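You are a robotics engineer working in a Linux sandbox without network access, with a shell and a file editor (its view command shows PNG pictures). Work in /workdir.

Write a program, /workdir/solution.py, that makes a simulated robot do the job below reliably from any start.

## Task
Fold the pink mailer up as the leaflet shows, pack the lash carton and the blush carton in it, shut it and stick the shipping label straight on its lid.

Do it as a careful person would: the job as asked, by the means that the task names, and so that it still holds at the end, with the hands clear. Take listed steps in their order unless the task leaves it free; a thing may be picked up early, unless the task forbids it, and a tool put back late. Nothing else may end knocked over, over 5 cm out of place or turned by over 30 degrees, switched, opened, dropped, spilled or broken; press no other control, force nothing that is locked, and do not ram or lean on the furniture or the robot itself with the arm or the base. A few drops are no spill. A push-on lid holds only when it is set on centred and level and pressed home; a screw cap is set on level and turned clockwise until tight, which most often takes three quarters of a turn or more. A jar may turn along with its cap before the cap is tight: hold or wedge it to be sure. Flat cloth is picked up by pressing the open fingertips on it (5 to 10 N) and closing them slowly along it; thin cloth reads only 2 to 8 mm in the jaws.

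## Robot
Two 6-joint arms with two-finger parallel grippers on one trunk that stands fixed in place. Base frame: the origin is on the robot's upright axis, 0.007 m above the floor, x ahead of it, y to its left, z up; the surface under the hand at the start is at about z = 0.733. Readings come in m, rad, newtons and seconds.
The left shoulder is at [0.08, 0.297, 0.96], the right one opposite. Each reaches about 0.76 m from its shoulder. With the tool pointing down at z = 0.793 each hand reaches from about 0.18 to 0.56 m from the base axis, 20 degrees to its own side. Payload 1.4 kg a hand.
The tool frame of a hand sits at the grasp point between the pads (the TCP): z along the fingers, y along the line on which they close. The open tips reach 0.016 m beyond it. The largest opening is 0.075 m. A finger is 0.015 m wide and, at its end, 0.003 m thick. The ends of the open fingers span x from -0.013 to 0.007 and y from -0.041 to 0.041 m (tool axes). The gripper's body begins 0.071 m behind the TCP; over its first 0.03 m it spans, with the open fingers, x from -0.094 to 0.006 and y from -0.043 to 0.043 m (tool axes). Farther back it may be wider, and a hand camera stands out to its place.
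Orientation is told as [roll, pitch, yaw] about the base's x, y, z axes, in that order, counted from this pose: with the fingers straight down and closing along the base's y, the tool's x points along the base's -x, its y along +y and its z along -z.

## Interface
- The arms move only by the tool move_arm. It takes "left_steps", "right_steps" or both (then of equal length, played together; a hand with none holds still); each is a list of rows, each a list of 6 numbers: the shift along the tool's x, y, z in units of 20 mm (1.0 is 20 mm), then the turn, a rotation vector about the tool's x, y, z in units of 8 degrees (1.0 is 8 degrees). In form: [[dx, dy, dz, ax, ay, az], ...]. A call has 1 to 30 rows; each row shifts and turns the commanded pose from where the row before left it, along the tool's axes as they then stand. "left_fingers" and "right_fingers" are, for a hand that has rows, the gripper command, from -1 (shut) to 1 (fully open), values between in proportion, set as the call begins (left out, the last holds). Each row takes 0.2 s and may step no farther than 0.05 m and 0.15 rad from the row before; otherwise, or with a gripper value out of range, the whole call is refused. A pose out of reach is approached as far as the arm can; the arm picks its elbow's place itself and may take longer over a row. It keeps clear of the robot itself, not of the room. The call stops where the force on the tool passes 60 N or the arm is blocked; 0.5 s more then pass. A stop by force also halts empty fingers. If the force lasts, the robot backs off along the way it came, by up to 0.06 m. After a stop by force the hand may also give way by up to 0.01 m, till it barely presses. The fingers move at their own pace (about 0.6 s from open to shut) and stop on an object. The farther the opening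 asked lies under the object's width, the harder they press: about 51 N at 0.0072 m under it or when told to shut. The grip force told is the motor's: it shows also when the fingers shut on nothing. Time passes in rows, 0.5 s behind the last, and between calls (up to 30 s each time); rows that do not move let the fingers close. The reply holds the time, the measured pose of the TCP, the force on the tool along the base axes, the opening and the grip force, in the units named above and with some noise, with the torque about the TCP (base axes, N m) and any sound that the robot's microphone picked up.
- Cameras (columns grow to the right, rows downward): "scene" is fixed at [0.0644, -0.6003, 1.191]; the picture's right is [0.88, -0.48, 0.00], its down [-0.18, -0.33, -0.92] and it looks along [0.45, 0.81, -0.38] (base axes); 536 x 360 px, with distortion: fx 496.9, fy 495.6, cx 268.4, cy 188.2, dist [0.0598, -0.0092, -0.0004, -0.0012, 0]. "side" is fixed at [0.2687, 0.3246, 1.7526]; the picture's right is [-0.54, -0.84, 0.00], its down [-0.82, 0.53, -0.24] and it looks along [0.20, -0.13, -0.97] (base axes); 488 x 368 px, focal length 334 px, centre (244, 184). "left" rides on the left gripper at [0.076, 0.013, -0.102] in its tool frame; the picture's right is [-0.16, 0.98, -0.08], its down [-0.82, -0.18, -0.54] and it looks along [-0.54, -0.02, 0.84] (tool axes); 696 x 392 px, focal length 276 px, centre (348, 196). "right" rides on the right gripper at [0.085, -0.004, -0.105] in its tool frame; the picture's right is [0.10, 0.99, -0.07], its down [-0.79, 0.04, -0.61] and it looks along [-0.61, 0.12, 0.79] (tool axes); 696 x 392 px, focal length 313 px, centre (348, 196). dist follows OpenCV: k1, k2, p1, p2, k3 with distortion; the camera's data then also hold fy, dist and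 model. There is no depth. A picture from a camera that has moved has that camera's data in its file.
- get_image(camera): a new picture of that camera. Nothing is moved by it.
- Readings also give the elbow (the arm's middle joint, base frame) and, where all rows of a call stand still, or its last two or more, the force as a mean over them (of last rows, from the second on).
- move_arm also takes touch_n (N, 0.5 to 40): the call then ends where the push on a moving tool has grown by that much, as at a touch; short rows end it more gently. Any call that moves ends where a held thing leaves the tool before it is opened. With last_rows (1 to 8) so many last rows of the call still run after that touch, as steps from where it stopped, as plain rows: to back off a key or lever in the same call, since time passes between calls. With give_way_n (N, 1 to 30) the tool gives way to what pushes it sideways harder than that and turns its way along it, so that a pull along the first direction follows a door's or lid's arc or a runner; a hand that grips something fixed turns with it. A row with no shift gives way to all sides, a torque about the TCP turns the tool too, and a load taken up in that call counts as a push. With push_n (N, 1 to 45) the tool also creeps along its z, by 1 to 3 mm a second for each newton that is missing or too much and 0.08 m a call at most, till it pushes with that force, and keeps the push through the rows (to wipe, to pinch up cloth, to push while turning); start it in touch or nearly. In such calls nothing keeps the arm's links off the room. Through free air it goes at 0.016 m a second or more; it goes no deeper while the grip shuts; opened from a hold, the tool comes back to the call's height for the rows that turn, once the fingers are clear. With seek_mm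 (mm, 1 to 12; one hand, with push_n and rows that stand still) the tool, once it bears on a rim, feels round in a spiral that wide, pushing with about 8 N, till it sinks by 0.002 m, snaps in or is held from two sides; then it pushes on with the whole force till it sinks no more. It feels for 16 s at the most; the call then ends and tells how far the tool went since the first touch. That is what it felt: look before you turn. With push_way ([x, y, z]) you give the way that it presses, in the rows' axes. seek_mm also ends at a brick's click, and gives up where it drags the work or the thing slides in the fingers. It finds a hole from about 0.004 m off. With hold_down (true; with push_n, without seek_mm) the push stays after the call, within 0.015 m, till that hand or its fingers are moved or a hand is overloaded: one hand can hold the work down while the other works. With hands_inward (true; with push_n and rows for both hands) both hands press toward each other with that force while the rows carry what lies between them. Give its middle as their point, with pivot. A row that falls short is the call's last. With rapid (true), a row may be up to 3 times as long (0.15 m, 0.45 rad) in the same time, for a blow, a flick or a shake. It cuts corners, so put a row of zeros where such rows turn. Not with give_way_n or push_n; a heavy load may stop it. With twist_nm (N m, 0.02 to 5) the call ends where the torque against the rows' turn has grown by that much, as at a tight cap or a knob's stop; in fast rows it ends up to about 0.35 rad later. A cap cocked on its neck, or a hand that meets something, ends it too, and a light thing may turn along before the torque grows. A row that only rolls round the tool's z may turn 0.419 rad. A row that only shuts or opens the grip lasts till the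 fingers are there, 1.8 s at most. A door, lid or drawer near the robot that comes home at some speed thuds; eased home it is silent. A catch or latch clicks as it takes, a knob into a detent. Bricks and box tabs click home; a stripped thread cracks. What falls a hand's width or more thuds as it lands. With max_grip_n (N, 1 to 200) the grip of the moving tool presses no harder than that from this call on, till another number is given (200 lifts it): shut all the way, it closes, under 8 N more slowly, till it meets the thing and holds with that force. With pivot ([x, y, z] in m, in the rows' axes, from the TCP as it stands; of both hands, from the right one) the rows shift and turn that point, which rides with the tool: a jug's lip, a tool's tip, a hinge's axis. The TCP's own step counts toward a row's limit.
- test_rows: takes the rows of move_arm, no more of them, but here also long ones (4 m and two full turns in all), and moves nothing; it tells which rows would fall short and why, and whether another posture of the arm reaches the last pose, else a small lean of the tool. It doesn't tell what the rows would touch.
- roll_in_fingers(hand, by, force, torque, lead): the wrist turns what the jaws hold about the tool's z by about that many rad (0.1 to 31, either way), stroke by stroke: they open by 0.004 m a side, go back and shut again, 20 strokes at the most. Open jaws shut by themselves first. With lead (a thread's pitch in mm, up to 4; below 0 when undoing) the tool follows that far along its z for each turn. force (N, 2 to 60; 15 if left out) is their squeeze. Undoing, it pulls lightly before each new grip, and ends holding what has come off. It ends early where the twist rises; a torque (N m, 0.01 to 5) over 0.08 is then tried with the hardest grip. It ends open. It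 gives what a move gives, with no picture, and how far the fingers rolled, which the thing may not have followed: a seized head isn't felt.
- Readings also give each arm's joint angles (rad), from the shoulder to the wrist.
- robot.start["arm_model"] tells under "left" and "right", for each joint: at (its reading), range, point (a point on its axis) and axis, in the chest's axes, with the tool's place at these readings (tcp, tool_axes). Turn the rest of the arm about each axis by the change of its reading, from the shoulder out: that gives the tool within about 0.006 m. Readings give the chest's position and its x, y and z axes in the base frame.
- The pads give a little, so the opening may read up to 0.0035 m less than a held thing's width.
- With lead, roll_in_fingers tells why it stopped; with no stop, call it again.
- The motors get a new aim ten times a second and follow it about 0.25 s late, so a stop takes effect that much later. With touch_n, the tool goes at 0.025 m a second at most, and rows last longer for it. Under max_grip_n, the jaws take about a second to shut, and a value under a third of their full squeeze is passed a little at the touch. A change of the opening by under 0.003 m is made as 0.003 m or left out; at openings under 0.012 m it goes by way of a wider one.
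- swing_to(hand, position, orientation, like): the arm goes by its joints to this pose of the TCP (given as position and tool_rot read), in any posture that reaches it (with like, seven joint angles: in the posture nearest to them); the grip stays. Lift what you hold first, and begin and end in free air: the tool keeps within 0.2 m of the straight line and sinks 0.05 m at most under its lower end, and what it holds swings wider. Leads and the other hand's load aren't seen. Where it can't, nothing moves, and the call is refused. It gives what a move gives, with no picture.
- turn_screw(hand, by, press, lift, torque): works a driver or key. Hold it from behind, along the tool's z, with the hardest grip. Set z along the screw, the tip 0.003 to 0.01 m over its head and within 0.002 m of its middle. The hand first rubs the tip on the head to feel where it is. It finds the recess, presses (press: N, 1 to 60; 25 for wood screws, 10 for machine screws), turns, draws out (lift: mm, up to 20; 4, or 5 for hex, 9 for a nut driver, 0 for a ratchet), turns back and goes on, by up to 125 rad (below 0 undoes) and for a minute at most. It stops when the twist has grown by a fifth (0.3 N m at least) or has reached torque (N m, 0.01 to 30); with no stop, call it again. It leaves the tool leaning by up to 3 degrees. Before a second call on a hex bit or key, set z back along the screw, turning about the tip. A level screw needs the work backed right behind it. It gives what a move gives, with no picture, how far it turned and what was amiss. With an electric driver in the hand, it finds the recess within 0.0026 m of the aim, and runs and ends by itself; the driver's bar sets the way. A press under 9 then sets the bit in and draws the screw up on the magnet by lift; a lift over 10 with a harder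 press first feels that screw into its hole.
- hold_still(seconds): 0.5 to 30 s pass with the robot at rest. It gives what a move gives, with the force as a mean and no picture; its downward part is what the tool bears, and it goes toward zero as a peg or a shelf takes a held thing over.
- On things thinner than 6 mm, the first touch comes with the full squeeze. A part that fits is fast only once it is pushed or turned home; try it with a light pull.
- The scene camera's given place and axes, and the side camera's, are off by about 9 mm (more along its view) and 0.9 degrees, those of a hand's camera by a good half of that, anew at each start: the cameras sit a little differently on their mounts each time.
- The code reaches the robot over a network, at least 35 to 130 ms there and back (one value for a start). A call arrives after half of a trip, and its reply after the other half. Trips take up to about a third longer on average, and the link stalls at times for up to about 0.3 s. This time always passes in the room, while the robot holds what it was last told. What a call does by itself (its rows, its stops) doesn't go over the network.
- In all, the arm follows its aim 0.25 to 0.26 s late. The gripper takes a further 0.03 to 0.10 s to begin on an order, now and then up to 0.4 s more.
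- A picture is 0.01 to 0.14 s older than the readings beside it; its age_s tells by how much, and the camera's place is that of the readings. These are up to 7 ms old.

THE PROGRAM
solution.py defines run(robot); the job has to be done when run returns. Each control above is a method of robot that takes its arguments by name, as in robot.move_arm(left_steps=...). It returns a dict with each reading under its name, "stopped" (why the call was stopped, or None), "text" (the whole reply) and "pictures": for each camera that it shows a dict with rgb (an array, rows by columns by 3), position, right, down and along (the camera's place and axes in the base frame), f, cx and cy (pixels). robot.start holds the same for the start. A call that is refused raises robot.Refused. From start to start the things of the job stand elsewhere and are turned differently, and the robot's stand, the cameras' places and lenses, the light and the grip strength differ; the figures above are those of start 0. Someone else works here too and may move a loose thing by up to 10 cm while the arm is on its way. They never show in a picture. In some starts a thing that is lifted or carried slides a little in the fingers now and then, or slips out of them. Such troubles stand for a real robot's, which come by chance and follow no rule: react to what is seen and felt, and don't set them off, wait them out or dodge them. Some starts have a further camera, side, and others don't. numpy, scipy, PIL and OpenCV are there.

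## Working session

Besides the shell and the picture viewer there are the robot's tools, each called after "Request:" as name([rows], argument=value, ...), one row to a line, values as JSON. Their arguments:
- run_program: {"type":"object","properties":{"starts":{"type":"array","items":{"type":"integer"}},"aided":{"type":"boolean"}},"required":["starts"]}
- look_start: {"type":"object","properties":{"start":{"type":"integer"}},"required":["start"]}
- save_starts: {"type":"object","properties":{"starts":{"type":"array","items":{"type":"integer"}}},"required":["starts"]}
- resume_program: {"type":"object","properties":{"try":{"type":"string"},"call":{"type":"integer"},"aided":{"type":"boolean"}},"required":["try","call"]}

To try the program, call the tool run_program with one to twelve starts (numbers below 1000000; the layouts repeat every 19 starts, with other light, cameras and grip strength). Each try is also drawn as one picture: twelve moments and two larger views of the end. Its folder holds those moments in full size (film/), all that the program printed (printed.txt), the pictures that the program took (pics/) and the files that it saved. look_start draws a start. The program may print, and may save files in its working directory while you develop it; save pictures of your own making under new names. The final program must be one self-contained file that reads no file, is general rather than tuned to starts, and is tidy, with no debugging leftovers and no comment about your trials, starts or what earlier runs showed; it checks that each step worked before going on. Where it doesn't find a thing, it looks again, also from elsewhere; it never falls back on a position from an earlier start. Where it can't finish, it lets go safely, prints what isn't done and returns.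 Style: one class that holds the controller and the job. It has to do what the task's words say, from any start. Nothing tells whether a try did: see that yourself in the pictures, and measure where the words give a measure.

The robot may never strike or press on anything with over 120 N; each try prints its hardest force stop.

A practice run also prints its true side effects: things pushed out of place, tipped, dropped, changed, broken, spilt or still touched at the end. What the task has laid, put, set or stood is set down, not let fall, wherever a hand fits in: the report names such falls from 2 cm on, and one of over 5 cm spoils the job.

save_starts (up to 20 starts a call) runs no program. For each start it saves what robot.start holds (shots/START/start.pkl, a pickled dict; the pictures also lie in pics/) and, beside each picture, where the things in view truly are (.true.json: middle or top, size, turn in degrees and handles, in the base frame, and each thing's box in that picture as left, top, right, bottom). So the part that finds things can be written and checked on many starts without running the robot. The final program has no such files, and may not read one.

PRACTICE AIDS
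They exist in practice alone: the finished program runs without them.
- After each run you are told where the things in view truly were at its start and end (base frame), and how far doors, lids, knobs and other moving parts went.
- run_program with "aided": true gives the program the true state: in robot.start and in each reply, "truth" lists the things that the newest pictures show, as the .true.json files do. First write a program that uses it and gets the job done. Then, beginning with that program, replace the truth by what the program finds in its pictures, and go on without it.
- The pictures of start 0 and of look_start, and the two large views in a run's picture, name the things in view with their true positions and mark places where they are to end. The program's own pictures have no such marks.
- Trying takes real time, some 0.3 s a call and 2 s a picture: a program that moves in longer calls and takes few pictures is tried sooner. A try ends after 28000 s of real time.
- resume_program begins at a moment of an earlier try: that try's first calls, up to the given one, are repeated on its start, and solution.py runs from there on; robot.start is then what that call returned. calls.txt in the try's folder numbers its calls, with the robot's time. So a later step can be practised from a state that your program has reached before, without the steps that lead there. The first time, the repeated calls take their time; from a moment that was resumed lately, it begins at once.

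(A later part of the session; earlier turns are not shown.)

View /workdir/v/rep.png

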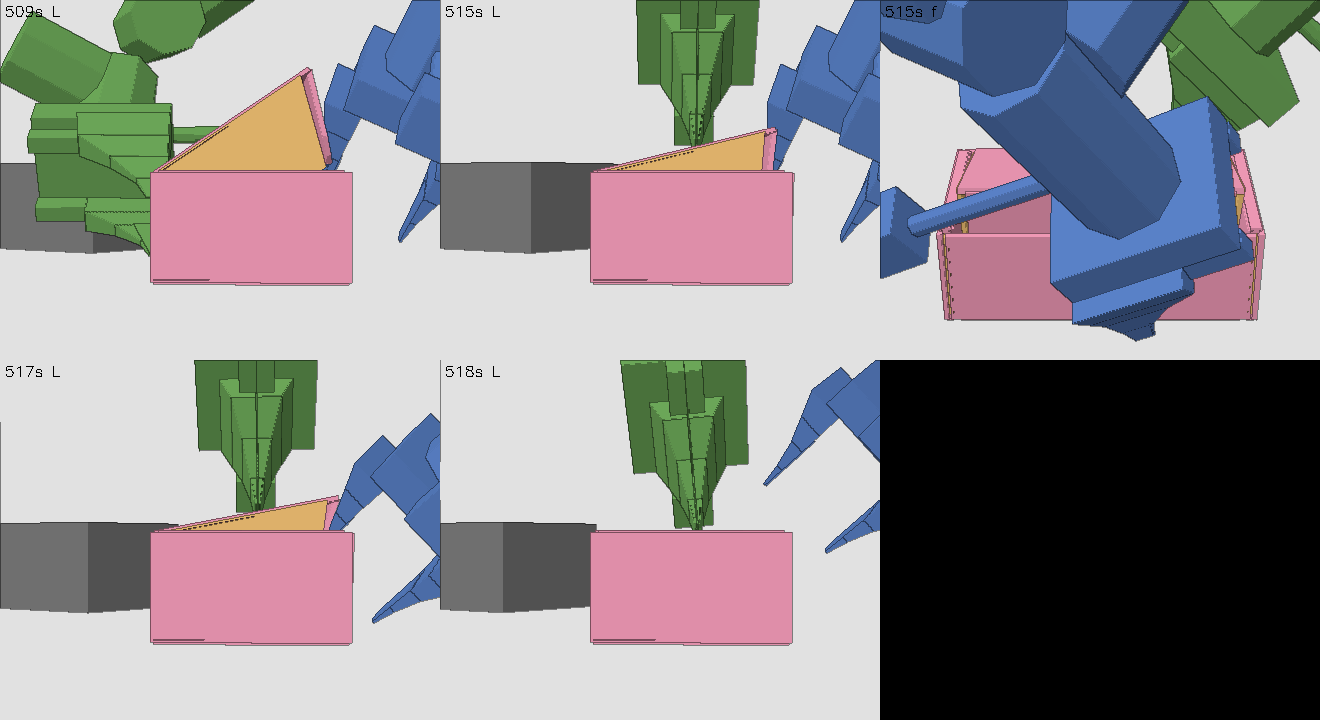

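```bash
cd /workdir && time python3 sw3.py C hk=1 v=1 hpy=0,hpy2=0,fy=.1 hpy=0,hpy2=0,fy=.1,fx=50,fr=58,p0=18 hpy=0,hpy2=0,fy=0,fx=50,fr=58,p0=18,pr3=12 hpy=0,hpy2=0,fy=.1,fx=50,fr=58,p0=18,p2=55,y2=-60,y3=-90 | cut -c1-170
```

```text
hpy=0,hpy2=0,fy=.1           ok 32/32 lift>5:0 >15:0 mean 0.3 | shift 20 max 30 yaw 2.5 max 7 ghost 11 max 19 bent 0
23 BAD lift0 0.42 0.63 0.44 0.28 1.14 deep 51,107 in 53,105 turn 54,99 out 55,50 shut 54,50 
hpy=0,hpy2=0,fy=.1,fx=50,fr=58,p0=18 ok 31/32 lift>5:0 >15:0 mean 0.2 | shift 19 max 27 yaw 3.0 max 7 ghost 2 max 8 bent 0
3 BAD lift0 0.53 0.7 0.49 0.38 1.09 deep 54,110 in 55,108 turn 54,101 out 61,44 shut 55,49 
23 BAD lift0 0.42 0.63 0.44 0.28 1.14 deep 51,107 in 54,106 turn 51,93 out 56,51 shut 53,53 
27 BAD lift0 0.6 0.71 0.31 0.23 1.19 deep 54,110 in 55,108 turn 55,102 out 57,48 shut 55,52 
hpy=0,hpy2=0,fy=0,fx=50,fr=58,p0=18,pr3=12 ok 29/32 lift>5:0 >15:0 mean 0.3 | shift 19 max 30 yaw 3.4 max 7 ghost 0 max 3 bent 0
23 BAD lift0 0.42 0.63 0.44 0.28 1.14 deep 51,107 in 53,105 turn 55,97 out 60,48 shut 44,47 
hpy=0,hpy2=0,fy=.1,fx=50,fr=58,p0=18,p2=55,y2=-60,y3=-90 ok 31/32 lift>5:0 >15:0 mean 0.2 | shift 17 max 28 yaw 3.3 max 7 ghost 2 max 8 bent 0
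real	3m3.558s
user	5m50.799s
sys	0m0.766s
```

```bash
cd /workdir && python3 - <<'EOF'
s=open('tk.py').read()
s=s.replace("(O('fpx',0)*press, -O('fy',.25) * press, -press))","(0, -min(O('fy',3),.5*press), -press))")
s=s.replace("self.go('right',[top(58, 3), top(62, 0, 3)],speed=60)","self.go('right',[top(58, 3), top(62, 0, 6)],speed=60)")
open('tk.py','w').write(s)
EOF
time timeout 500 python3 sw3.py C hk=1 v=1 hpy=0 hpy2=0 p2=52 y2=-59 y3=-85 fx=48,fr=62,p0=17 fx=48,fr=66,p0=16 fx=52,fr=66,p0=16,fy=4 | cut -c1-170
```

```text
fx=48,fr=62,p0=17            ok 32/32 lift>5:1 >15:0 mean 0.9 | shift 26 max 37 yaw 4.5 max 9 ghost 10 max 18 bent 0
fx=48,fr=66,p0=16            ok 32/32 lift>5:4 >15:0 mean 1.7 | shift 27 max 37 yaw 4.8 max 10 ghost 14 max 22 bent 0
fx=52,fr=66,p0=16,fy=4       ok 32/32 lift>5:4 >15:0 mean 1.7 | shift 29 max 39 yaw 5.1 max 13 ghost 13 max 20 bent 0
real	2m9.238s
user	4m7.053s
sys	0m0.554s
```

```bash
cd /workdir && python3 - <<'EOF'
s=open('tk.py').read()
a,b=s.split('def C(self):')
b=b.replace("slant(O('fl',45), 0)","slant(O('fl',45), O('fh',0))").replace("(0, -min(O('fy',3),.5*press), -press))","(0, -np.clip((O('l0',78)-lid)/O('ld',36),-.3,.5)*press, -press))")
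open('tk.py','w').write(a+'def C(self):'+b)
EOF
time timeout 500 python3 sw3.py C hk=1 v=1 hpy=0 hpy2=0 p2=52 y2=-59 y3=-85 fx=42 fr=62 p0=17 fh=0, fh=-10, fh=-10,l0=76,ld=30,l3=82,pr3=10 | cut -c1-170
```

```text
fh=0,                        ok 32/32 lift>5:0 >15:0 mean 0.3 | shift 15 max 25 yaw 2.9 max 7 ghost 14 max 21 bent 0
fh=-10,                      ok 32/32 lift>5:0 >15:0 mean 0.2 | shift 14 max 23 yaw 2.8 max 8 ghost 0 max 1 bent 0
fh=-10,l0=76,ld=30,l3=82,pr3=10 ok 32/32 lift>5:0 >15:0 mean 0.3 | shift 11 max 22 yaw 2.7 max 8 ghost 0 max 1 bent 0
real	1m54.342s
user	3m39.006s
sys	0m0.609s
```

```bash
cd /workdir && python3 - <<'EOF'
s=open('src/f_lid.py').read()
a=s.index('        self.move(left=[self.horn(-49, 46, 27)] * 2'); b=s.index('    def on_top(')
new='''        self.move(speed=60, left=[self.horn(-43, 40, 24, (0, force, -1.5))] * 2, right=[self.behind(push=0.9 * force)])
        self.move(left=[self.horn(-47, 40, 24)], right=[self.behind()]); status(self, "hooked", *SIDE); snap(self, "L", 1.5)

    def tuck_in(self):
        """Pushes the lid down with the right fingertips; the left finger serves as a shoehorn and slides out flat."""
        def point(lid, up=0, press=0):
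            place = carry(self.panel("lid", lid=lid), (-42, 181, 0)) + [0, 0, up]
            return self.near("right", place, slant(45, -10), (-1, 0, 0), (0, press * (lid - 76) / 30, -press))

        self.go("right", [self.behind(y=84), self.behind(-70, 80, 135), point(55, 35)], 0, speed=200); status(self, "above", *SIDE)
        self.go("right", [point(58, 3), point(62, 0, 6)], speed=60)
        for press in (17, 25):
            self.go("right", [point(70, 0, press)] * 2, speed=60); status(self, f"in{press}", *SIDE); snap(self, "L f", 1.2)
            if self.lag("right")[2] > -4:
                break
        self.move(speed=60, left=[self.horn(-47, 52, 52)], right=[point(74, 0, 6)]); status(self, "turn", *SIDE)
        self.move(speed=60, left=[self.horn(-59, 66, 52), self.horn(-85, 95, 52)], right=[point(82, 0, 10)]); status(self, "out", *SIDE)
        self.move(speed=100, left=[self.shifted("left", (-60, -10, 30))], right=[point(85, 0, 8)])
        self.go("right", [point(85), point(85, 40)]); status(self, "shut", *SIDE)

'''
open('src/f_lid.py','w').write(s[:a]+new+s[b:])
EOF
grep -n "def lag" -A4 src/*.py | cut -c1-170; grep -n "MOST_LEAD =" src/a_head.py; sed -i 's/(hooked|in.?|out.?|shut)/(hooked|in..|turn|out|shut)/' sw2.py; sed -i "s/^def case(i):/from sw3case import case\ndef case0(i):/" sw2.py; (echo "import numpy as np"; sed -n '/^def case/,/^    return c/p' sw3.py) > sw3case.py; ./b.sh 99; time timeout 500 python3 sw2.py v=1 N=64 i0=40
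```

```text
src/e_fold.py:23:    def lag(self, hand):
src/e_fold.py-24-        """How far a hand's fingertips are from their goal, along the base's axes."""
src/e_fold.py-25-        return (self.tip(hand) - self.goal[hand][0])[:3, 3]
src/e_fold.py-26-
src/e_fold.py-27-    def shifted(self, hand, by=(0, 0, 0)):
37:MOST_LEAD = 162  # how far a command may lie beyond the place where the hand presses
47 OK  lift5 muf=0.42 mu=0.61 muc=0.48 mut=0.41 crease=1.11 hooked 53,110 in17 84,106 in25 94,99 turn 87,115 out 93,87 shut 92,87
63 BAD lift0 muf=0.5 mu=0.86 muc=0.47 mut=0.22 crease=0.9 hooked 53,110 in17 85,105 in25 93,100 turn 92,128 out 93,87 shut 92,87
80 BAD lift17 muf=1.1 mu=1.5 muc=0.62 mut=0.56 crease=1.25 hooked 60,112 in17 64,110 turn 62,112 out 88,34 shut 53,47
81 BAD lift2 muf=0.84 mu=1.55 muc=0.53 mut=0.4 crease=1.2 hooked 54,112 in17 75,111 turn 79,124 out 93,87 shut 92,87
['v=1', 'N=64', 'i0=40'] ok 61 / 64 lift>5: 2 >15: 1 mean 1.3 xy [436.  37.] [7. 3.] yaw sd 1.9 ghost 1
real	2m58.474s
user	5m47.520s
sys	0m0.688s
```

```bash
cd /workdir && sed -i 's/if self.lag("right")\[2\] > -4:/if self.lag("right")[2] < -1:/' src/f_lid.py && ./b.sh 99 && for i in 63 80 81; do python3 - <<EOF
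import sw2,re
i,c,t,*_=sw2.one(($i,{}))
print(i,[l[:90] for l in t.split('\n') if 'TROUBLE' in l],' '.join(f'{m[1]} {m[2]},{m[3]}' for m in re.finditer(r'\] (hooked|in..|turn|out|shut) .* l=(-?\d+).*tf=(\d+)',t)),re.findall('GHOST:\d+|GUARD:\d+',t))
EOF
done; cat src/d_plan.py | sed -n 1,200p | grep -n "lid" | head
```

```text
63 ['TROUBLE shut:2142 the lid is not home'] hooked 53,110 in17 85,105 turn 85,126 out 92,87 shut 92,87 []
80 [] hooked 60,112 in17 64,110 in25 78,108 turn 81,123 out 93,86 shut 93,87 []
81 ['TROUBLE shut:2142 the lid is not home'] hooked 54,112 in17 75,111 in25 79,108 turn 82,126 out 93,86 shut 93,87 []
31:        self.places["lid"] = pose((30, 0, 0)) @ self.places["left"]
65:        """The nooks and the poses of the first of the strokes that most surely slide the blank to a pose."""
105:    def slide_blank(self, target):
106:        """Takes the flat blank between two fingertips and slides it toward a pose, as far as one stroke goes."""
112:        self.move(speed=100, **{hand: path[2:-3] for hand, path in paths.items()}); status(self, f"slid to {yaw_of(self.box) / DEG + 90:.0f}", *SIDE)
119:                             for hand, lag in lags.items()}); status(self, "slid on", *SIDE)
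123:        """Slides the flat blank until it lies with its lid away from the robot and its left back ear in reach."""
131:            self.slide_blank(target)
133:        raise RuntimeError("the flat mailer could not be slid into place")<stdin>:3: SyntaxWarning: invalid escape sequence '\d'
<stdin>:3: SyntaxWarning: invalid escape sequence '\d'
<stdin>:3: SyntaxWarning: invalid escape sequence '\d'
```

```bash
cd /workdir && cat src/d_plan.py; H='xx' W=200 ./x.sh 135_start1007 33 116; grep TROUBLE runs/135_start1007/out.txt | head -1;  W=200 ./x.sh 135_start1020 33 100 | head -20; grep TROUBLE runs/135_start1020/out.txt
```

```text
    # ---------------------------------------------------------------- making room

    def feeder_gap(self, balls):
        """How far the nearest of the balls is from the feeder and its label."""
        return np.inf if self.label is None else block_gap(balls, self.label @ pose((0, 28, -37)), (61, 71, 38))

    def ease(self, hand, *points, feeder=True):
        """How far, roughly in mm, path points stay from the arm's limits, its body and the feeder; 25 is ample."""
        least = 25
        for tip, _ in points:
            joints, room = arm_joints(hand, tip @ pose(-TIP))
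            frames = arm_frames(hand, joints)
            least = min(least, 100 * room - 7, body_gap(frames), self.feeder_gap(arm_balls(frames)) if feeder else 25)
        return least

    def plan_places(self):
        """Chooses the mailer's pose for each stage: as far right as the feeder lets it and the right hand be."""
        def first_clear(x, heading, least, most, points, margin):
            """The frame farthest to the right at which points of it keep a margin from the feeder."""
            for y in np.arange(least, most + 1, 10):
                frame = level_pose(x, y, self.table, (heading - 90) * DEG)
                if self.feeder_gap(np.c_[carry(frame, points), np.zeros(len(points))]) > margin:
                    break
            return frame

        depth = np.clip(carry(self.box, OUTLINE)[:, 0].max() - 295, 345, 400)
        self.places = {"flat": first_clear(depth, 10, max(0, self.middle), 160, OUTLINE, 35),
                       "right": first_clear(420, 0, 50, 220, RIGHT_SWEEP, 26),
                       "left": first_clear(415, 2, 30, 110, [(206, -60, 0), (190, 60, 0)], 42)}
        self.places["lid"] = pose((30, 0, 0)) @ self.places["left"]
        for x in (425, 440, 455):
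            self.places["walls"] = first_clear(x, 2, 90, 150, OUTLINE, 50)
            if self.table_margin(carry(self.places["walls"], (-160, -82, 0))) > 25:
                break

    def room_for(self, name, frame, size):
        """How far a carton at a frame is from what the blank will sweep, the other carton and the table's edge."""
        points = carry(frame, [(x, y, 0) * np.r_[size, 0] for x in (-0.5, 0, 0.5) for y in (-0.5, 0.5)])
        other, other_size = self.cartons[OTHER[name]]
        hubs = np.array([carry(place, HUB) for place in (self.box, *self.places.values())])
        return min(np.linalg.norm(points[:, None] - hubs, axis=2).min() - 260, self.table_margin(points) - 10,
                   block_gap(np.c_[points, np.zeros(6)], other, np.r_[other_size / 2, 20]) - 35)

    def on_table(self, hand, place, push=(0, 0, 0)):
        """The path point for fingers that stand on the table, leaning as far as the arm's reach asks."""
        x, y = place[0] - 60, place[1] - 300 * SIDE[hand]
        pitch = np.clip((450 - np.hypot(x, y)) / 4.5, -25, 0)
        return spot(BASE, place, hand_rot(-4 * SIDE[hand], pitch, np.arctan2(y, x) / DEG / 2), push)

    def in_nook(self, hand, nook, facing, poses):
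        """The path on which a fingertip goes down by a nook of the blank, bears into it and takes it through poses."""
        seat, out = np.array([*nook[:2], 0]), slant(90, nook[2])
        inward = unit(unit([*facing[:2], 0] - seat) - 0.5 * out)

        def point(frame, off=0, z=0, press=0, squeeze=0, lead=0):
            push = lead + frame[:3, :3] @ (squeeze * inward - [0, 0, press])
            return self.on_table(hand, carry(frame, seat + off * out + [0, 0, z]), push)

        path = [point(poses[0], *step) for step in ((9, 70), (9, 10), (9, 0, 1), (7, 0, 4), (0, 0, 4, 1))]
        path += [point(b, 0, 0, 4, 1, 4 * unit(carry(b, seat) - carry(a, seat))) for a, b in zip(poses, poses[1:])]
        return path + [point(poses[-1], 10, 0, 1, -1), point(poses[-1], 22, 15), point(poses[-1], 22, 70)]

    def plan_stroke(self, target):
        """The nooks and the poses of the first of the strokes that most surely slide the blank to a pose."""
        @cache
        def footing(hand, x, y):
            """How easily a hand stands on the table at a place."""
            places = [(x, y, self.table + z) for z in (0, 70)]
            ease = self.ease(hand, *(self.on_table(hand, place) for place in places))
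            return min(ease, self.table_margin(places) - 10)

        @cache
        def stroke(start, end):
            """The cost, the best nooks and the poses of a stroke between two states (the hub's x and y, the yaw)."""
            shares = np.linspace(0, (1.5, 1.5, 1), 7).clip(0, 1)
            poses = [level_pose(x, y, self.table, yaw) @ pose(-HUB)
                     for x, y, yaw in start + shares * np.subtract(end, start)]
            room = FREE_DEPTH - max(carry(invert(self.corner) @ frame, OUTLINE)[:, 0].max() for frame in poses[2::2])
            options = []
            for pair in NOOKS:
                nooks = sorted(pair, key=lambda nook: -poses[3][1, :2] @ nook[:2])
                seats = np.array([carry(frame, np.multiply(nooks, (1.04, 1.04, 0)))[:, :2] for frame in poses])
                abreast = min(unit(left - right)[1] for left, right in seats[::6])
                footings = (footing(hand, *seat) for both in seats.round(-1) for hand, seat in zip(SIDE, both))
                ease = -200 if abreast < 0.5 else min(footings)
                options.append((30 - 20 * abreast + (15 - min(15, ease, room)) ** 2 / 10, nooks))
            return *min(options), poses

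        @cache
        def best(state, strokes):
            """The least cost of getting to the final state in so many strokes, and the next state on that way."""
            if state == final or not strokes:
                return 0 if state == final else np.inf, None
            ahead = [other for other in states
                     if other != state and 0 <= np.sign(swing) * (other[2] - state[2]) < 76 * DEG]
            return min((stroke(state, other)[0] + best(other, strokes - 1)[0], other) for other in ahead)

        swing, (x, y, _) = wrap(yaw_of(target) - yaw_of(self.box)), carry(target, HUB)
        yaws = yaw_of(self.box) + np.linspace(0, swing, int(abs(swing) / (14 * DEG)) + 2)
        now, final = (*carry(self.box, HUB)[:2], yaws[0]), (x, y, yaws[-1])
        states = [(x + farther, y, yaw) for farther in (-30, 0, 30, 60, 90) for yaw in yaws]
        return stroke(now, best(now, 6)[1])[1:]

    def slide_blank(self, target):
        """Takes the flat blank between two fingertips and slides it toward a pose, as far as one stroke goes."""
        (left, right), poses = self.plan_stroke(target)
        paths = {"left": self.in_nook("left", left, right, poses), "right": self.in_nook("right", right, left, poses)}
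        self.box = poses[-1]
        self.move(fingers={hand: 0 for hand in SIDE}, speed=200, **{hand: path[:2] for hand, path in paths.items()})
        self.settle(*SIDE, within=2); status(self, "over", *SIDE)
        self.move(speed=100, **{hand: path[2:-3] for hand, path in paths.items()}); status(self, f"slid to {yaw_of(self.box) / DEG + 90:.0f}", *SIDE)

        # Where friction has kept the hands back, they push harder.
        for _ in range(2):
            lags = {hand: -self.lag(hand) * [1, 1, 0] for hand in SIDE}
            if max(map(np.linalg.norm, lags.values())) > 10:
                self.move(**{hand: [(self.goal[hand][0], self.goal[hand][1] + [np.clip(0.18 * lag, -6, 6), (0, 0, 0)])]
                             for hand, lag in lags.items()}); status(self, "slid on", *SIDE)
        self.move(**{hand: path[-3:] for hand, path in paths.items()})

    def bring_blank(self):
        """Slides the flat blank until it lies with its lid away from the robot and its left back ear in reach."""
        target = self.places["flat"]
        for stroke in range(10):
            ahead, aside = (self.box - target)[:2, 3]
            straight = abs(wrap(yaw_of(target) - yaw_of(self.box))) < (6 + stroke) * DEG
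            in_reach = carry(self.box, (-147, 88, 0))[0] < 480 + 2 * stroke
            if straight and in_reach and ahead > -15 and -25 < aside < 60:
                return
            self.slide_blank(target)
            self.locate(SIDE)
        raise RuntimeError("the flat mailer could not be slid into place")

35 over (18, np.float64(7.259737396240235)) l[0 0 1] w75.1 box[0 0 0] 1 
 ! 56 61.8 ['stopped in row 2 (left hand): the held thing left the tool; the commanded pose is now the measured one']
 g 55.2 55.1 3.6
57 grip l[0 0 1] w55.1 box[0 0 0] 1 
58 up l[1 -1 -4] w55.1 box[0 0 0] 1 
62 down l[2 -2 1] w55.1 box[0 0 0] 1 
72 over l[0 1 2] w0.0 r[1 -1 -1] w0.0 box[2 44 0] -36 
73 slid to 10 l[5 16 1] w0.0 r[24 -64 1] w0.0 box[8 33 0] -31 
74 slid on l[6 -5 1] w0.0 r[-43 81 38] w0.0 box[-22 47 0] -19 
75 slid on l[5 -9 1] w0.0 r[-15 34 6] w0.0 box[-22 47 0] -19 
83 over l[1 1 1] w0.0 r[0 0 0] w0.0 box[-17 45 0] -20 
84 slid to 10 l[-5 41 1] w0.0 r[-2 19 4] w0.0 box[-2 35 0] -7 
 ! 85 99.7 ['stopped in row 2 (left hand): the force on the tool passed its limit at 60 N (the readings are from after the stop); the commanded pose is now the measured one']
TROUBLE check_call:628 <slide_blank:1247 <bring_blank:1260 <lay_out:2038 stopped in row 2 (left hand): the force on the tool passed its limit at 60 N (the readings are from after the stop); the comman
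107 over l[-1 -1 -1] w0.0 r[0 0 1] w0.0 box[21 25 0] 1 
108 slid to 10 l[11 22 0] w0.0 r[11 10 1] w0.0 box[18 24 0] -0 
109 slid on l[9 23 1] w0.0 r[1 -11 2] w0.0 box[12 14 0] -4 
110 slid on l[3 9 0] w0.0 r[1 -12 2] w0.0 box[9 8 0] -2 
== state 116 placed
TROUBLE check_call:628 <slide_blank:1247 <bring_blank:1260 <lay_out:2038 stopped in row 2 (left hand): the force on the tool passed its limit at 60 N (the readings are from after the stop); the commanded pose is now the mea
36 over (18, np.float64(7.9187580108642575)) l[-1 1 1] w75.0 box[-0 -0 0] 0 
 g 53.1 51.1 2.8
63 grip l[0 0 -2] w51.1 box[-0 -0 0] 0 
64 up l[1 -2 -5] w51.1 box[-0 -0 0] 0 
68 down l[2 -1 -1] w51.1 box[-0 -0 0] 0 
76 over l[0 0 1] w0.0 r[1 0 -1] w0.0 box[-40 34 0] -48 
77 slid to 10 l[16 27 3] w0.0 r[26 -101 2] w0.0 box[-50 -21 0] -30 
 ! 78 88.8 ['stopped in row 4 (right hand): the arm was blocked (hand on something outside); the commanded pose is now the measured one']
TROUBLE check_call:628 <slide_blank:1247 <bring_blank:1260 <lay_out:2038 stopped in row 4 (right hand): the arm was blocked (hand on something outside); the commanded pose is now the measured one
100 over l[0 1 0] w0.0 r[-1 0 0] w0.0 box[-42 -42 0] -21 
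TROUBLE check_call:628 <slide_blank:1247 <bring_blank:1260 <lay_out:2038 stopped in row 4 (right hand): the arm was blocked (hand on something outside); the commanded pose is now the measured one
```

```bash
cd /workdir; for d in runs/13[35]_start*; do grep -E "\] slid" $d/out.txt | sed -E "s/^\[[^]]*\] slid (to|on) ?-?[0-9]*/\1/; s/ w0.0//g; s/\[ +/[/g; s/ box\[[^]]*\]//" | tr -s ' ' | awk -v n=${d##*start} '/^to/{if(k)print n, l; l=$0; k=0} /^on/{l=l" | "$0; k=1} END{if(k)print n, l}'; done | sed -E 's/ F\[-?[0-9]+ -?[0-9]+ (-?[0-9]+)\]/F\1/g' | cut -c1-170 | head -40; grep -E "slid" runs/135_start1007/out.txt runs/135_start1020/out.txt | cut -c14-150
```

```text
310 to l[-14 19 -1]F7 r[3 1 7]F6 6  | onl[18 -66 13]F-0 r[-5 9 7]F6 -3  | onl[17 -39 4]F3 r[-5 9 7]F7 -2 
310 to l[-80 20 -1]F14 r[-10 -17 3]F7 13  | onl[72 -65 43]F0 r[-8 12 3]F6 1  | onl[29 -33 4]F4 r[-6 12 2]F6 1 
310 to l[-33 -19 1]F4 r[-1 22 3]F6 7  | onl[74 23 32]F-1 r[-3 -27 3]F7 0  | onl[47 0 7]F2 r[-3 -27 2]F4 1 
311 to l[-9 23 1]F5 r[17 -47 3]F8 -17  | onl[6 -32 2]F2 r[-27 68 24]F1 4  | onl[8 -37 -1]F4 r[-7 35 5]F1 4 
343 to l[1 13 0]F6 r[33 -26 2]F4 8  | onl[0 10 0]F4 r[-63 42 3]F1 -5  | onl[0 -13 0]F4 r[-46 38 -3]F3 -7 
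343 to l[-81 19 0]F12 r[8 -27 2]F8 18  | onl[65 -49 37]F0 r[-16 41 3]F1 -9  | onl[28 -14 5]F3 r[-11 36 2]F3 -6 
343 to l[-47 -27 1]F14 r[1 37 2]F7 11  | onl[81 44 32]F2 r[0 -59 3]F2 -1  | onl[36 13 6]F3 r[-10 -34 -4]F0 1 
347 to l[-12 -1 1]F5 r[22 12 0]F7 -7  | onl[10 11 1]F5 r[-8 -4 1]F3 -2  | onl[10 10 1]F5 r[-17 -9 1]F3 -1 
347 to l[-5 18 0]F3 r[10 -1 1]F6 -3  | onl[13 -24 0]F5 r[5 1 1]F9 3  | onl[15 -25 1]F5 r[-47 17 4]F0 10 
347 to l[13 14 0]F3 r[14 -48 2]F11 -17  | onl[-14 -23 0]F2 r[-25 55 16]F-2 11  | onl[-17 -35 1]F4 r[-15 33 4]F5 13 
347 to l[-12 -20 1]F4 r[7 14 1]F4 10  | onl[0 2 1]F6 r[-10 -20 1]F5 1  | onl[10 28 1]F1 r[-9 -19 1]F7 -3 
348 to l[-14 21 -1]F9 r[2 3 7]F7 5  | onl[-3 -2 0]F3 r[-2 7 7]F8 -1 
348 to l[-118 17 1]F15 r[3 -49 3]F8 24  | onl[66 -65 50]F1 r[7 69 11]F-2 -10  | onl[23 -27 6]F1 r[-6 46 3]F0 -10 
348 to l[-6 -2 1]F6 r[19 56 3]F6 12 lbe=4 | onl[23 28 1]F0 r[-11 -53 3]F5 -3 llw=3 | onl[9 3 0]F2 r[-11 -55 3]F3 3 
350 to l[-16 -28 2]F6 r[1 16 1]F4 11  | onl[4 15 2]F4 r[-5 0 1]F4 1  | onl[7 20 2]F4 r[-6 -2 1]F6 0 
350 to l[0 26 2]F8 r[8 15 2]F5 -3  | onl[3 25 2]F4 r[12 4 3]F5 -4  | onl[-5 5 1]F6 r[3 -13 2]F7 -4 
353 to l[-1 12 2]F6 r[-21 18 6]F0 -17  | onl[-1 3 3]F7 r[-16 16 6]F4 -15  | onl[-4 -11 2]F3 r[-1 1 6]F8 -13 
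353 to l[-1 4 2]F5 r[-22 18 5]F3 -7  | onl[-1 2 2]F5 r[-15 15 6]F4 -7  | onl[1 0 2]F4 r[-1 3 7]F5 -7 
353 to l[-2 1 2]F5 r[-15 20 5]F2 -4  | onl[-1 0 2]F5 r[-12 17 6]F3 -4  | onl[-3 -4 3]F5 r[-6 5 5]F8 -3 
357 to l[20 12 1]F6 r[-14 18 9]F2 -2  | onl[7 3 0]F5 r[-12 17 11]F3 -1  | onl[-10 -12 1]F4 r[-6 7 10]F6 -1 
358 to l[0 -2 2]F4 r[4 12 1]F4 5  | onl[0 -1 2]F4 r[4 11 1]F6 5  | onl[0 2 2]F4 r[-10 -26 1]F8 -1 
358 to l[-7 -9 2]F6 r[-7 21 8]F2 3  | onl[-7 -10 2]F6 r[-7 16 6]F4 3  | onl[-7 -11 2]F4 r[-7 14 6]F4 3 
359 to l[2 -5 0]F3 r[-12 12 7]F1 1  | onl[-4 -16 -1]F4 r[-12 17 7]F2 2  | onl[-4 -16 -1]F5 r[-4 7 7]F5 1 
1007 to l[5 16 1]F5 r[24 -64 1]F11 -31  | onl[6 -5 1]F3 r[-43 81 38]F2 -19  | onl[5 -9 1]F5 r[-15 34 6]F2 -19 
1007 to l[11 22 0]F4 r[11 10 1]F4 -0  | onl[9 23 1]F4 r[1 -11 2]F5 -4  | onl[3 9 0]F5 r[1 -12 2]F6 -2 
1008 to l[3 10 -1]F4 r[21 -22 2]F5 7  | onl[-1 -23 0]F1 r[-22 21 2]F6 -6  | onl[2 -25 -1]F3 r[-24 22 1]F7 -6 
1008 to l[-122 15 0]F17 r[18 -69 3]F8 32  | onl[65 -62 42]F1 r[-5 58 7]F-0 -2 tilt1  | onl[25 -29 4]F2 r[-6 46 5]F2 -1 
1008 to l[-48 -27 0]F8 r[2 38 3]F6 12  | onl[88 38 32]F0 r[4 -56 -4]F1 0  | onl[39 12 5]F1 r[-8 -37 -7]F-0 1 
1012 to l[-21 -9 1]F7 r[28 18 0]F7 -11  | onl[33 16 2]F2 r[-71 -42 13]F-2 2  | onl[30 12 2]F4 r[-39 -12 1]F3 2 
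1012 to l[-7 25 1]F4 r[28 -18 0]F5 -7  | onl[11 -15 0]F6 r[-66 45 13]F-0 9  | onl[10 -17 1]F5 r[-34 27 2]F2 9 
1012 to l[14 14 0]F4 r[19 -47 1]F12 -15  | onl[-13 -24 0]F5 r[-51 81 40]F0 6  | onl[-12 -25 0]F5 r[-21 33 7]F1 6 
1012 to l[-4 -20 1]F5 r[12 -12 3]F8 2  | onl[8 10 0]F2 r[13 -13 2]F8 -5  | onl[12 23 0]F5 r[15 -14 2]F8 -7 
1012 to l[8 19 0]F3 r[30 -16 2]F7 -7  | onl[-5 -16 -1]F5 r[-70 42 23]F1 3  | onl[-7 -18 0]F6 r[-43 13 6]F6 3 
1012 to l[21 -4 -1]F4 r[54 -23 2]F10 -3  | onl[4 -5 0]F4 r[-68 43 24]F-1 6  | onl[0 -5 0]F4 r[-44 20 6]F5 6 
1012 to l[19 4 0]F4 r[21 2 4]F7 1  | onl[19 5 0]F5 r[21 2 4]F4 0  | onl[16 7 0]F4 r[17 -1 3]F7 -0 
1013 to l[-9 15 -1]F4 r[13 -14 7]F6 13  | onl[13 -55 8]F0 r[-11 16 7]F7 6  | onl[12 -33 3]F1 r[-11 18 6]F8 5 
1013 to l[-7 -2 -2]F3 r[7 -13 4]F4 2  | onl[-3 -4 -2]F4 r[-5 8 4]F4 -3 
1013 to l[-101 15 -1]F17 r[13 -41 3]F7 20  | onl[64 -68 32]F2 r[-9 60 6]F1 -8  | onl[27 -34 4]F0 r[-9 42 4]F2 -6 
1013 to l[-10 -10 4]F5 r[17 46 4]F5 13 bw=3 lbe=9 llw=5 l=-4 | onl[13 14 7]F5 r[-8 -33 2]F5 -3 tilt2 bw=5 lbe=11 llw=9 l=-8 rfe=-6 | onl[26 36 7]F3 r[-11 -66 3]F5 1 tilt2
1014 to l[-9 40 1]F6 r[14 -38 1]F7 -18  | onl[6 -17 1]F4 r[-19 55 9]F-1 5  | onl[6 -32 2]F4 r[-7 37 3]F0 5 
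t1007/out.txt:[73 84.0] slid to 10 l[ 5 16 1] F[-5 3 5] w0.0 r[ 24 -64 1] F[ 4 -10 11] w0.0 box[ 8 33 0] -31 
t1007/out.txt:[74 85.5] slid on l[ 6 -5 1] F[-2 4 3] w0.0 r[-43 81 38] F[ 3 -8 2] w0.0 box[-22 47 0] -19 
t1007/out.txt:[75 86.9] slid on l[ 5 -9 1] F[-1 3 5] w0.0 r[-15 34 6] F[ 2 -6 2] w0.0 box[-22 47 0] -19 
t1007/out.txt:[84 98.5] slid to 10 l[-5 41 1] F[-6 8 5] w0.0 r[-2 19 4] F[-1 4 2] w0.0 box[-2 35 0] -7 
t1007/out.txt:TROUBLE check_call:628 <slide_blank:1247 <bring_blank:1260 <lay_out:2038 stopped in row 2 (left hand): the force on the too
t1007/out.txt:[108 126.5] slid to 10 l[11 22 0] F[-1 -1 4] w0.0 r[11 10 1] F[5 4 4] w0.0 box[18 24 0] -0 
t1007/out.txt:[109 127.5] slid on l[ 9 23 1] F[2 3 4] w0.0 r[ 1 -11 2] F[7 0 5] w0.0 box[12 14 0] -4 
t1007/out.txt:[110 128.8] slid on l[3 9 0] F[2 1 5] w0.0 r[ 1 -12 2] F[5 1 6] w0.0 box[9 8 0] -2 
t1020/out.txt:[77 87.3] slid to 10 l[16 27 3] F[6 9 4] w0.0 r[ 26 -101  2] F[ 10 -20 15] w0.0 box[-50 -21 0] -30 
t1020/out.txt:TROUBLE check_call:628 <slide_blank:1247 <bring_blank:1260 <lay_out:2038 stopped in row 4 (right hand): the arm was blocked
t1020/out.txt:[101 116.1] slid to 10 l[2 2 2] F[3 7 4] w0.0 r[ 7 -98 3] F[ 5 -14 16] w0.0 box[-42 -42 0] -21 
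t1020/out.txt:[102 117.2] slid on l[0 1 2] F[4 9 4] w0.0 r[-38 22 20] F[ 3 -6 -0] w0.0 box[-34 -21 0] -13 
t1020/out.txt:[103 118.3] slid on l[0 2 2] F[1 5 6] w0.0 r[-5 39 11] F[-3 6 -2] w0.0 box[-34 -21 0] -13 
t1020/out.txt:[112 129.3] slid to 10 l[1 9 2] F[3 9 5] w0.0 r[ 4 -54 3] F[ 4 -7 13] w0.0 box[-33 -20 0] -15 
t1020/out.txt:[113 130.3] slid on l[0 7 2] F[1 8 4] w0.0 r[-33 55 36] F[ 4 -6 2] w0.0 box[-31 -14 0] -11 
t1020/out.txt:[114 132.0] slid on l[-1 7 1] F[1 1 3] w0.0 r[-9 32 8] F[-1 1 2] w0.0 box[-31 -14 0] -11 
t1020/out.txt:[123 142.4] slid to 10 l[-2 11 2] F[-0 1 6] w0.0 r[ 6 -47 3] F[ 4 -7 13] w0.0 box[-30 -15 0] -12 
t1020/out.txt:[124 143.5] slid on l[-2 7 2] F[2 8 6] w0.0 r[-35 63 43] F[-2 4 -0] w0.0 box[-30 -13 0] -11 
t1020/out.txt:[125 145.0] slid on l[ -6 -17 2] F[-1 6 4] w0.0 r[-8 30 7] F[-3 4 1] w0.0 box[-24 -29 0] -6 
t1020/out.txt:[136 157.3] slid to 10 l[-6 -9 2] F[3 8 3] w0.0 r[ 5 -47 3] F[ 5 -9 13] w0.0 box[-18 -27 0] -9 
t1020/out.txt:[137 158.6] slid on l[ -5 -10 2] F[-0 2 3] w0.0 r[-37 65 44] F[-3 5 -1] w0.0 box[-15 -19 0] -5 
t1020/out.txt:[138 160.3] slid on l[ -4 -11 2] F[0 5 4] w0.0 r[-12 26 8] F[-1 3 2] w0.0 box[-15 -19 0] -5 
t1020/out.txt:[148 171.9] slid to 10 l[-9 -7 2] F[0 3 5] w0.0 r[ 9 -33 3] F[ 1 -0 10] w0.0 box[-15 -19 0] -5 
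t1020/out.txt:[149 173.0] slid on l[-9 -8 1] F[-2 -0 5] w0.0 r[-27 53 28] F[ 3 -4 0] w0.0 box[-14 -17 0] -4 
t1020/out.txt:[150 174.6] slid on l[-10 -7 1] F[-4 -0 7] w0.0 r[-12 28 8] F[ 3 -5 3] w0.0 box[-14 -17 0] -4 
t1020/out.txt:[161 187.0] slid to 10 l[-5 -9 2] F[0 1 1] w0.0 r[ 8 -30 2] F[ 7 -10 9] w0.0 box[ -9 -18 0] -5 
t1020/out.txt:[162 188.1] slid on l[ -8 -19 2] F[-1 -2 1] w0.0 r[-31 61 35] F[-3 6 -0] w0.0 box[ -5 -20 0] -2 
t1020/out.txt:[163 189.6] slid on l[ -8 -20 3] F[-1 -0 5] w0.0 r[-16 32 7] F[ 0 -1 2] w0.0 box[ -5 -20 0] -2 
t1020/out.txt:[172 200.1] slid to 10 l[ -7 -10 2] F[2 4 5] w0.0 r[ 10 -24 3] F[ 7 -8 8] w0.0 box[ -4 -21 0] -2 
t1020/out.txt:[173 201.1] slid on l[-6 -9 2] F[-2 3 8] w0.0 r[-33 55 30] F[ 3 -7 0] w0.0 box[ -5 -19 0] -2 
t1020/out.txt:[174 202.6] slid on l[ -7 -10 1] F[-3 0 6] w0.0 r[-15 23 8] F[ 1 -2 4] w0.0 box[ -4 -20 0] -2 
t1020/out.txt:[183 212.8] slid to 10 l[ -7 -12 2] F[1 2 8] w0.0 r[ 12 -26 3] F[ 6 -8 11] w0.0 box[ -4 -20 0] -2 
t1020/out.txt:[184 214.2] slid on l[ -6 -13 1] F[-1 -3 6] w0.0 r[-36 58 30] F[-2 6 -1] w0.0 box[ -4 -15 0] -0 
t1020/out.txt:[185 215.7] slid on l[ -6 -14 2] F[-2 -1 6] w0.0 r[-18 23 8] F[-4 6 2] w0.0 box[ -4 -16 0] -1 
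```

```bash
cd /workdir && grep -n "^NOOKS" -B1 -A6 src/a_head.py; grep -n "^HUB\|^FREE_DEPTH\|^STIFFNESS\|^GIVE" src/a_head.py; cat > t91.py <<'EOF'
import numpy as np,importlib.util
sp=importlib.util.spec_from_file_location('S','solution.py'); S=importlib.util.module_from_spec(sp); sp.loader.exec_module(S)
for r in (300,380,420,450,480,510,540,570,600):
    s=f'r={r}'
    p0=np.clip((450-r)/4.5,-25,0)
    for p in (p0,p0+4,p0+8,p0+12):
        tip,_=S.spot(S.BASE,(60+r,300,733),S.hand_rot(-4,p,0),(0,0,0)); q,room=S.arm_joints('left',tip@S.pose(-S.TIP)); F=S.arm_frames('left',q)
        J=np.array(S.joint_torques(F,tip[:3,3],np.eye(3))); C=J.T@(J*((1+S.GIVE)/S.STIFFNESS)[:,None]); K=np.linalg.inv(C)
        s+=f' | p{p:.0f} room {room:.2f} Kxx {K[0,0]:.2f} lock mu {-K[0,0]/K[0,2]:.1f}'
    print(s)
EOF
python3 t91.py; python3 - <<'EOF'
import pickle,numpy as np
for run,ns in (('135_start1020',(76,77,100,101,111,112,122,123,182,183)),('135_start1007',(72,73,83,84)),):
    L=pickle.load(open(f'/workdir/runs/{run}/log.pkl','rb'))
    print(type(L),len(L),type(L[0]),len(L[0]))
    for n in ns:
        r=[x for x in L[n-1] if isinstance(x,dict) and 'left_position' in x]
        if r: print(n,[(np.round(np.array(r[0][h+'_position'][:2])*1e3).tolist(),round(np.hypot(r[0][h+'_position'][0]*1e3-60,r[0][h+'_position'][1]*1e3-300*s))) for h,s in(('left',1),('right',-1))])
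EOF
```

```text
83-# Nooks of the outline that face each other: a fingertip's seat in the one and in the other (x, y, way out in degrees).
84:NOOKS = [((-114, 124, 166), (114, 124, 14))]
85-for far_nook in ((154, 65, 45), (114, 124, 14), (89, 230, 37)):
86-    NOOKS += [((-154, -65, -135), far_nook), ((154, -65, -45), (-far_nook[0], far_nook[1], 180 - far_nook[2]))]
87-
88-# Its panels: the one it hangs on, the way from there, how far out its crease lies, and its corners on the blank.
89-PANELS = {
90-    "floor": (None, (0, 0), 0, [(-98.2, -56.5), (98.2, -56.5), (98.2, 56.5), (-98.2, 56.5)]),
29:STIFFNESS = np.array([80, 80, 80, 10, 10, 10]) * 1e3
30:GIVE = np.array([0.24, 0.11, 0.04, 0.12, 0.08, 0.1])
77:HUB = np.array([0, 45, 0])
78:FREE_DEPTH = 460
r=300 | p0 room 1.03 Kxx 0.10 lock mu 4.4 | p4 room 0.93 Kxx 0.10 lock mu -7.7 | p8 room 0.83 Kxx 0.10 lock mu -2.6 | p12 room 0.73 Kxx 0.11 lock mu -1.8
r=380 | p0 room 0.82 Kxx 0.10 lock mu 3.3 | p4 room 0.70 Kxx 0.10 lock mu 17.1 | p8 room 0.58 Kxx 0.11 lock mu -7.2 | p12 room 0.46 Kxx 0.12 lock mu -3.5
r=420 | p0 room 0.68 Kxx 0.10 lock mu 3.3 | p4 room 0.54 Kxx 0.11 lock mu 10.4 | p8 room 0.36 Kxx 0.11 lock mu -12.9 | p12 room 0.20 Kxx 0.12 lock mu -4.7
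r=450 | p0 room 0.41 Kxx 0.11 lock mu 3.5 | p4 room 0.24 Kxx 0.11 lock mu 9.6 | p8 room 0.06 Kxx 0.12 lock mu -16.4 | p12 room -0.10 Kxx 0.13 lock mu -8.2
r=480 | p-7 room 0.41 Kxx 0.12 lock mu 1.8 | p-3 room 0.23 Kxx 0.11 lock mu 2.6 | p1 room 0.05 Kxx 0.11 lock mu 5.0 | p5 room -0.12 Kxx 0.12 lock mu 7.6
r=510 | p-13 room 0.41 Kxx 0.13 lock mu 1.3 | p-9 room 0.23 Kxx 0.12 lock mu 1.6 | p-5 room 0.05 Kxx 0.12 lock mu 2.3 | p-1 room -0.13 Kxx 0.12 lock mu 2.7
r=540 | p-20 room 0.41 Kxx 0.17 lock mu 1.2 | p-16 room 0.23 Kxx 0.15 lock mu 1.3 | p-12 room 0.05 Kxx 0.13 lock mu 1.6 | p-8 room -0.13 Kxx 0.13 lock mu 1.8
r=570 | p-25 room 0.34 Kxx 0.20 lock mu 1.2 | p-21 room 0.16 Kxx 0.17 lock mu 1.3 | p-17 room -0.02 Kxx 0.15 lock mu 1.5 | p-13 room -0.20 Kxx 0.15 lock mu 1.5
r=600 | p-25 room 0.04 Kxx 0.20 lock mu 1.3 | p-21 room -0.14 Kxx 0.19 lock mu 1.4 | p-17 room -0.32 Kxx 0.18 lock mu 1.4 | p-13 room -0.50 Kxx 0.18 lock mu 1.4
<class 'list'> 657 <class 'tuple'> 4
76 [([564.0, 167.0], 521), ([418.0, -28.0], 449)]
77 [([563.0, 168.0], 520), ([418.0, -29.0], 449)]
100 [([465.0, 232.0], 411), ([417.0, -8.0], 462)]
101 [([463.0, 233.0], 409), ([417.0, -8.0], 461)]
111 [([471.0, 245.0], 415), ([457.0, 4.0], 500)]
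112 [([470.0, 248.0], 413), ([456.0, 2.0], 499)]
122 [([474.0, 246.0], 418), ([466.0, 3.0], 506)]
123 [([474.0, 247.0], 418), ([465.0, 0.0], 504)]
182 [([454.0, 239.0], 399), ([485.0, -3.0], 518)]
183 [([453.0, 241.0], 397), ([484.0, -3.0], 518)]
<class 'list'> 613 <class 'tuple'> 4
72 [([459.0, 303.0], 399), ([441.0, -49.0], 457)]
73 [([459.0, 303.0], 399), ([440.0, -50.0], 455)]
83 [([409.0, 317.0], 349), ([488.0, -24.0], 509)]
84 [([407.0, 317.0], 347), ([486.0, -25.0], 507)]
```

```bash
cd /workdir && python3 - <<'EOF'
import pickle,numpy as np
L=pickle.load(open('/workdir/runs/135_start1007/log.pkl','rb'))
for i in range(80,88):
    e=L[i]; r=[x for x in e if isinstance(x,dict) and 'left_position' in x]
    k=[x for x in e if isinstance(x,dict) and 'left_steps' in x]
    if r: r=r[0]; print(i,e[0] if not isinstance(e[0],dict) else '',r['time'],np.round(np.array(r['left_position'])*1e3),np.round(r['left_tool_rot'],2),r['left_wrist_force'],np.round(r['left_joint angles'],2),(r['stopped'] or '')[:30], np.round(np.array(k[0]['left_steps']),2).tolist() if k and r['stopped'] else '')
EOF
python3 mont.py v/out.png 2 600 135_start1007 $(ls runs/135_start1007/pics | grep -E '^(07[7-9]|09[0-9]|10[0-2])_(scene|side)\.png' | head -4 | sed 's/.png//')
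```

```text
82 move_arm 93.8 [409. 317. 762.] [-0.07 -0.02  0.01] [-3.9, 0.1, 1.8] [-0.07  0.71  0.    1.78  0.63  1.5  -0.07]  
83 move_arm 94.7 [407. 317. 759.] [-0.07 -0.02  0.01] [-0.3, 0.9, 0.8] [-0.08  0.71  0.    1.79  0.62  1.5  -0.07]  
84 move_arm 98.5 [347. 270. 749.] [-0.04 -0.14 -0.09] [6.4, 7.3, 4.8] [ 0.08  0.49  0.    2.23  0.28  1.54 -0.  ]  
85 move_arm 99.7 [303. 258. 748.] [-0.1   0.02 -0.09] [-0.8, -0.6, 4.2] [0.1  0.5  0.   2.26 0.4  1.48 0.01] stopped in row 2 (left hand):  [[1.47, -0.27, -0.06, 0.17, 0.79, -0.12], [1.44, -0.25, -0.05, 0.16, 0.79, -0.14]]
86 move_arm 101.2 [303. 252. 750.] [-0.13  0.02 -0.09] [-1.5, -0.7, 4.5] [0.11 0.5  0.   2.26 0.41 1.44 0.02]  
87 move_arm 102.3 [318. 259. 790.] [-0.1  -0.04 -0.09] [-0.6, -0.9, -1.8] [0.1  0.36 0.   2.22 0.52 1.47 0.  ]  
```

View /workdir/v/out.png

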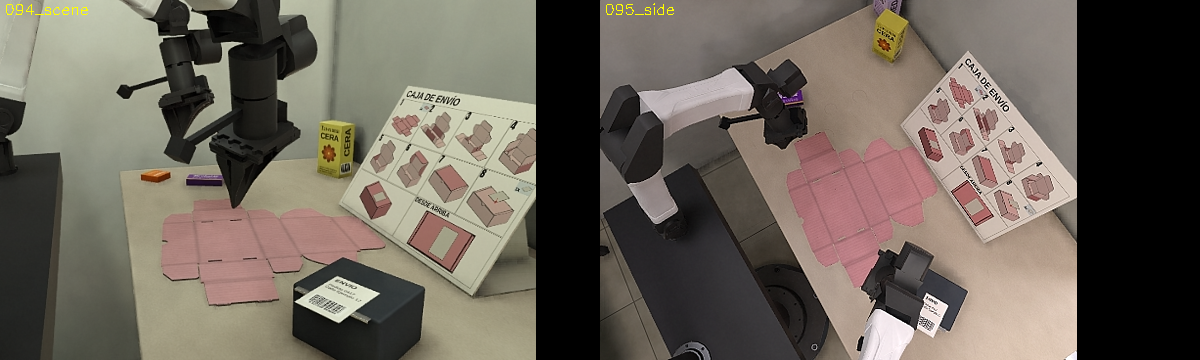

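```bash
cd /workdir && cat > t92.py <<'EOF'
import numpy as np,importlib.util,glob,pickle,sys,multiprocessing as mp
sp=importlib.util.spec_from_file_location('S','solution.py'); S=importlib.util.module_from_spec(sp); sp.loader.exec_module(S)
F={}
for f in sorted(glob.glob('runs/1[23]*_start*/state_*_cal.pkl')): F[int(f.split('/')[1].split('start')[1])%19]=f
def one(k):
    n,tag,d=pickle.load(open(F[k],'rb')); j=S.MailerJob.__new__(S.MailerJob); j.__dict__.update(d); j.plan_places(); out=[]; tot=[]
    def slide(target):
        (l,r),P=j.plan_stroke(target); s=''; o=0; e=99
        for h,nk in zip(S.SIDE,(l,r)):
            pts=[S.carry(p,(*nk[:2],0)) for p in P]; R=np.array([np.hypot(p[0]-60,p[1]-300*S.SIDE[h]) for p in pts]); x=np.diff(np.maximum(R,505)).clip(0).sum(); o+=x
            e=min(e,j.ease(h,*[j.on_table(h,p) for p in pts]),j.table_margin(pts)-10)
            if x>5: s+=f'{h[0]}{x:.0f}'
        room=S.FREE_DEPTH-max(S.carry(S.invert(j.corner)@p,S.OUTLINE)[:,0].max() for p in P[2:])
        out.append(f'{S.wrap(S.yaw_of(P[-1])-S.yaw_of(P[0]))/S.DEG:.0f}{s}'+(f'(e{e:.0f})' if e<8 else '')+(f'(d{room:.0f})' if room<0 else '')); j.box=P[-1]; tot.append(o)
    j.slide_blank=slide; j.locate=lambda *a:0; j.bring_blank()
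    return k,out,sum(tot)
with mp.Pool(2) as p:
    R=p.map(one,sorted(F))
for k,out,t in R: print(k,' '.join(out))
print('strokes',sum(len(r[1]) for r in R),'outward',round(sum(r[2] for r in R)))
EOF
time python3 t92.py
```

```text
0 36r9
1 -55 -55l52(e-0) -55 -14
3 -18
4 -20
5 39 65 39r6
6 -28 -69l32 -69l59
7 39
8 -14 0
9 10
11 22r18
13 48r42
15 8r24
16 -9
17 24 24r29
18 18
strokes 24 outward 271
real	0m8.730s
user	0m16.665s
sys	0m0.125s
```

```bash
cd /workdir && python3 - <<'EOF'
from ed import sub
sub('d_plan','pitch = np.clip((450 - np.hypot(x, y)) / 4.5, -25, 0)','pitch = np.clip((468 - np.hypot(x, y)) / 4.5, -25, 0)')
sub('d_plan','''                options.append((30 - 20 * abreast + (15 - min(15, ease, room)) ** 2 / 10, nooks))''','''
                # A fingertip that is pushed outward by a stretched arm digs into the table.
                stretch = np.linalg.norm(seats - [(60, 300), (60, -300)], axis=2).clip(505)
                outward = np.diff(stretch, axis=0).clip(0).sum()
                options.append((30 - 20 * abreast + 0.6 * outward + (15 - min(15, ease, room)) ** 2 / 10, nooks))''')
EOF
./b.sh 99; python3 t92.py | tr '\n' ';'; grep -n "60, 300\|300 \* SIDE\|SHOULDER" src/*.py | cut -c1-160
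```

```text
0 36r9;1 -41 -69l52(e-0) -55 -14;3 -18;4 -20;5 39 65 39r6;6 -28 -55 -69(e3) -14;7 39;8 0 -14;9 10;11 22(e3);13 48;15 8;16 -9;17 24 24;18 18;strokes 25 outward 67;src/a_head.py:227:    place, rot, frames = np.array([60.0, 300 * SIDE[hand], 960]), np.eye(3), []
src/a_head.py:238:    wrist = tool[:3, 3] - rot @ LINKS[5] - [60, 300 * SIDE[hand], 960]
src/c_see.py:141:        heading = np.arctan2(target[1] - 300 * SIDE[hand], target[0] - 60) / DEG
src/d_plan.py:47:        x, y = place[0] - 60, place[1] - 300 * SIDE[hand]
src/d_plan.py:89:                stretch = np.linalg.norm(seats - [(60, 300), (60, -300)], axis=2).clip(505)
```

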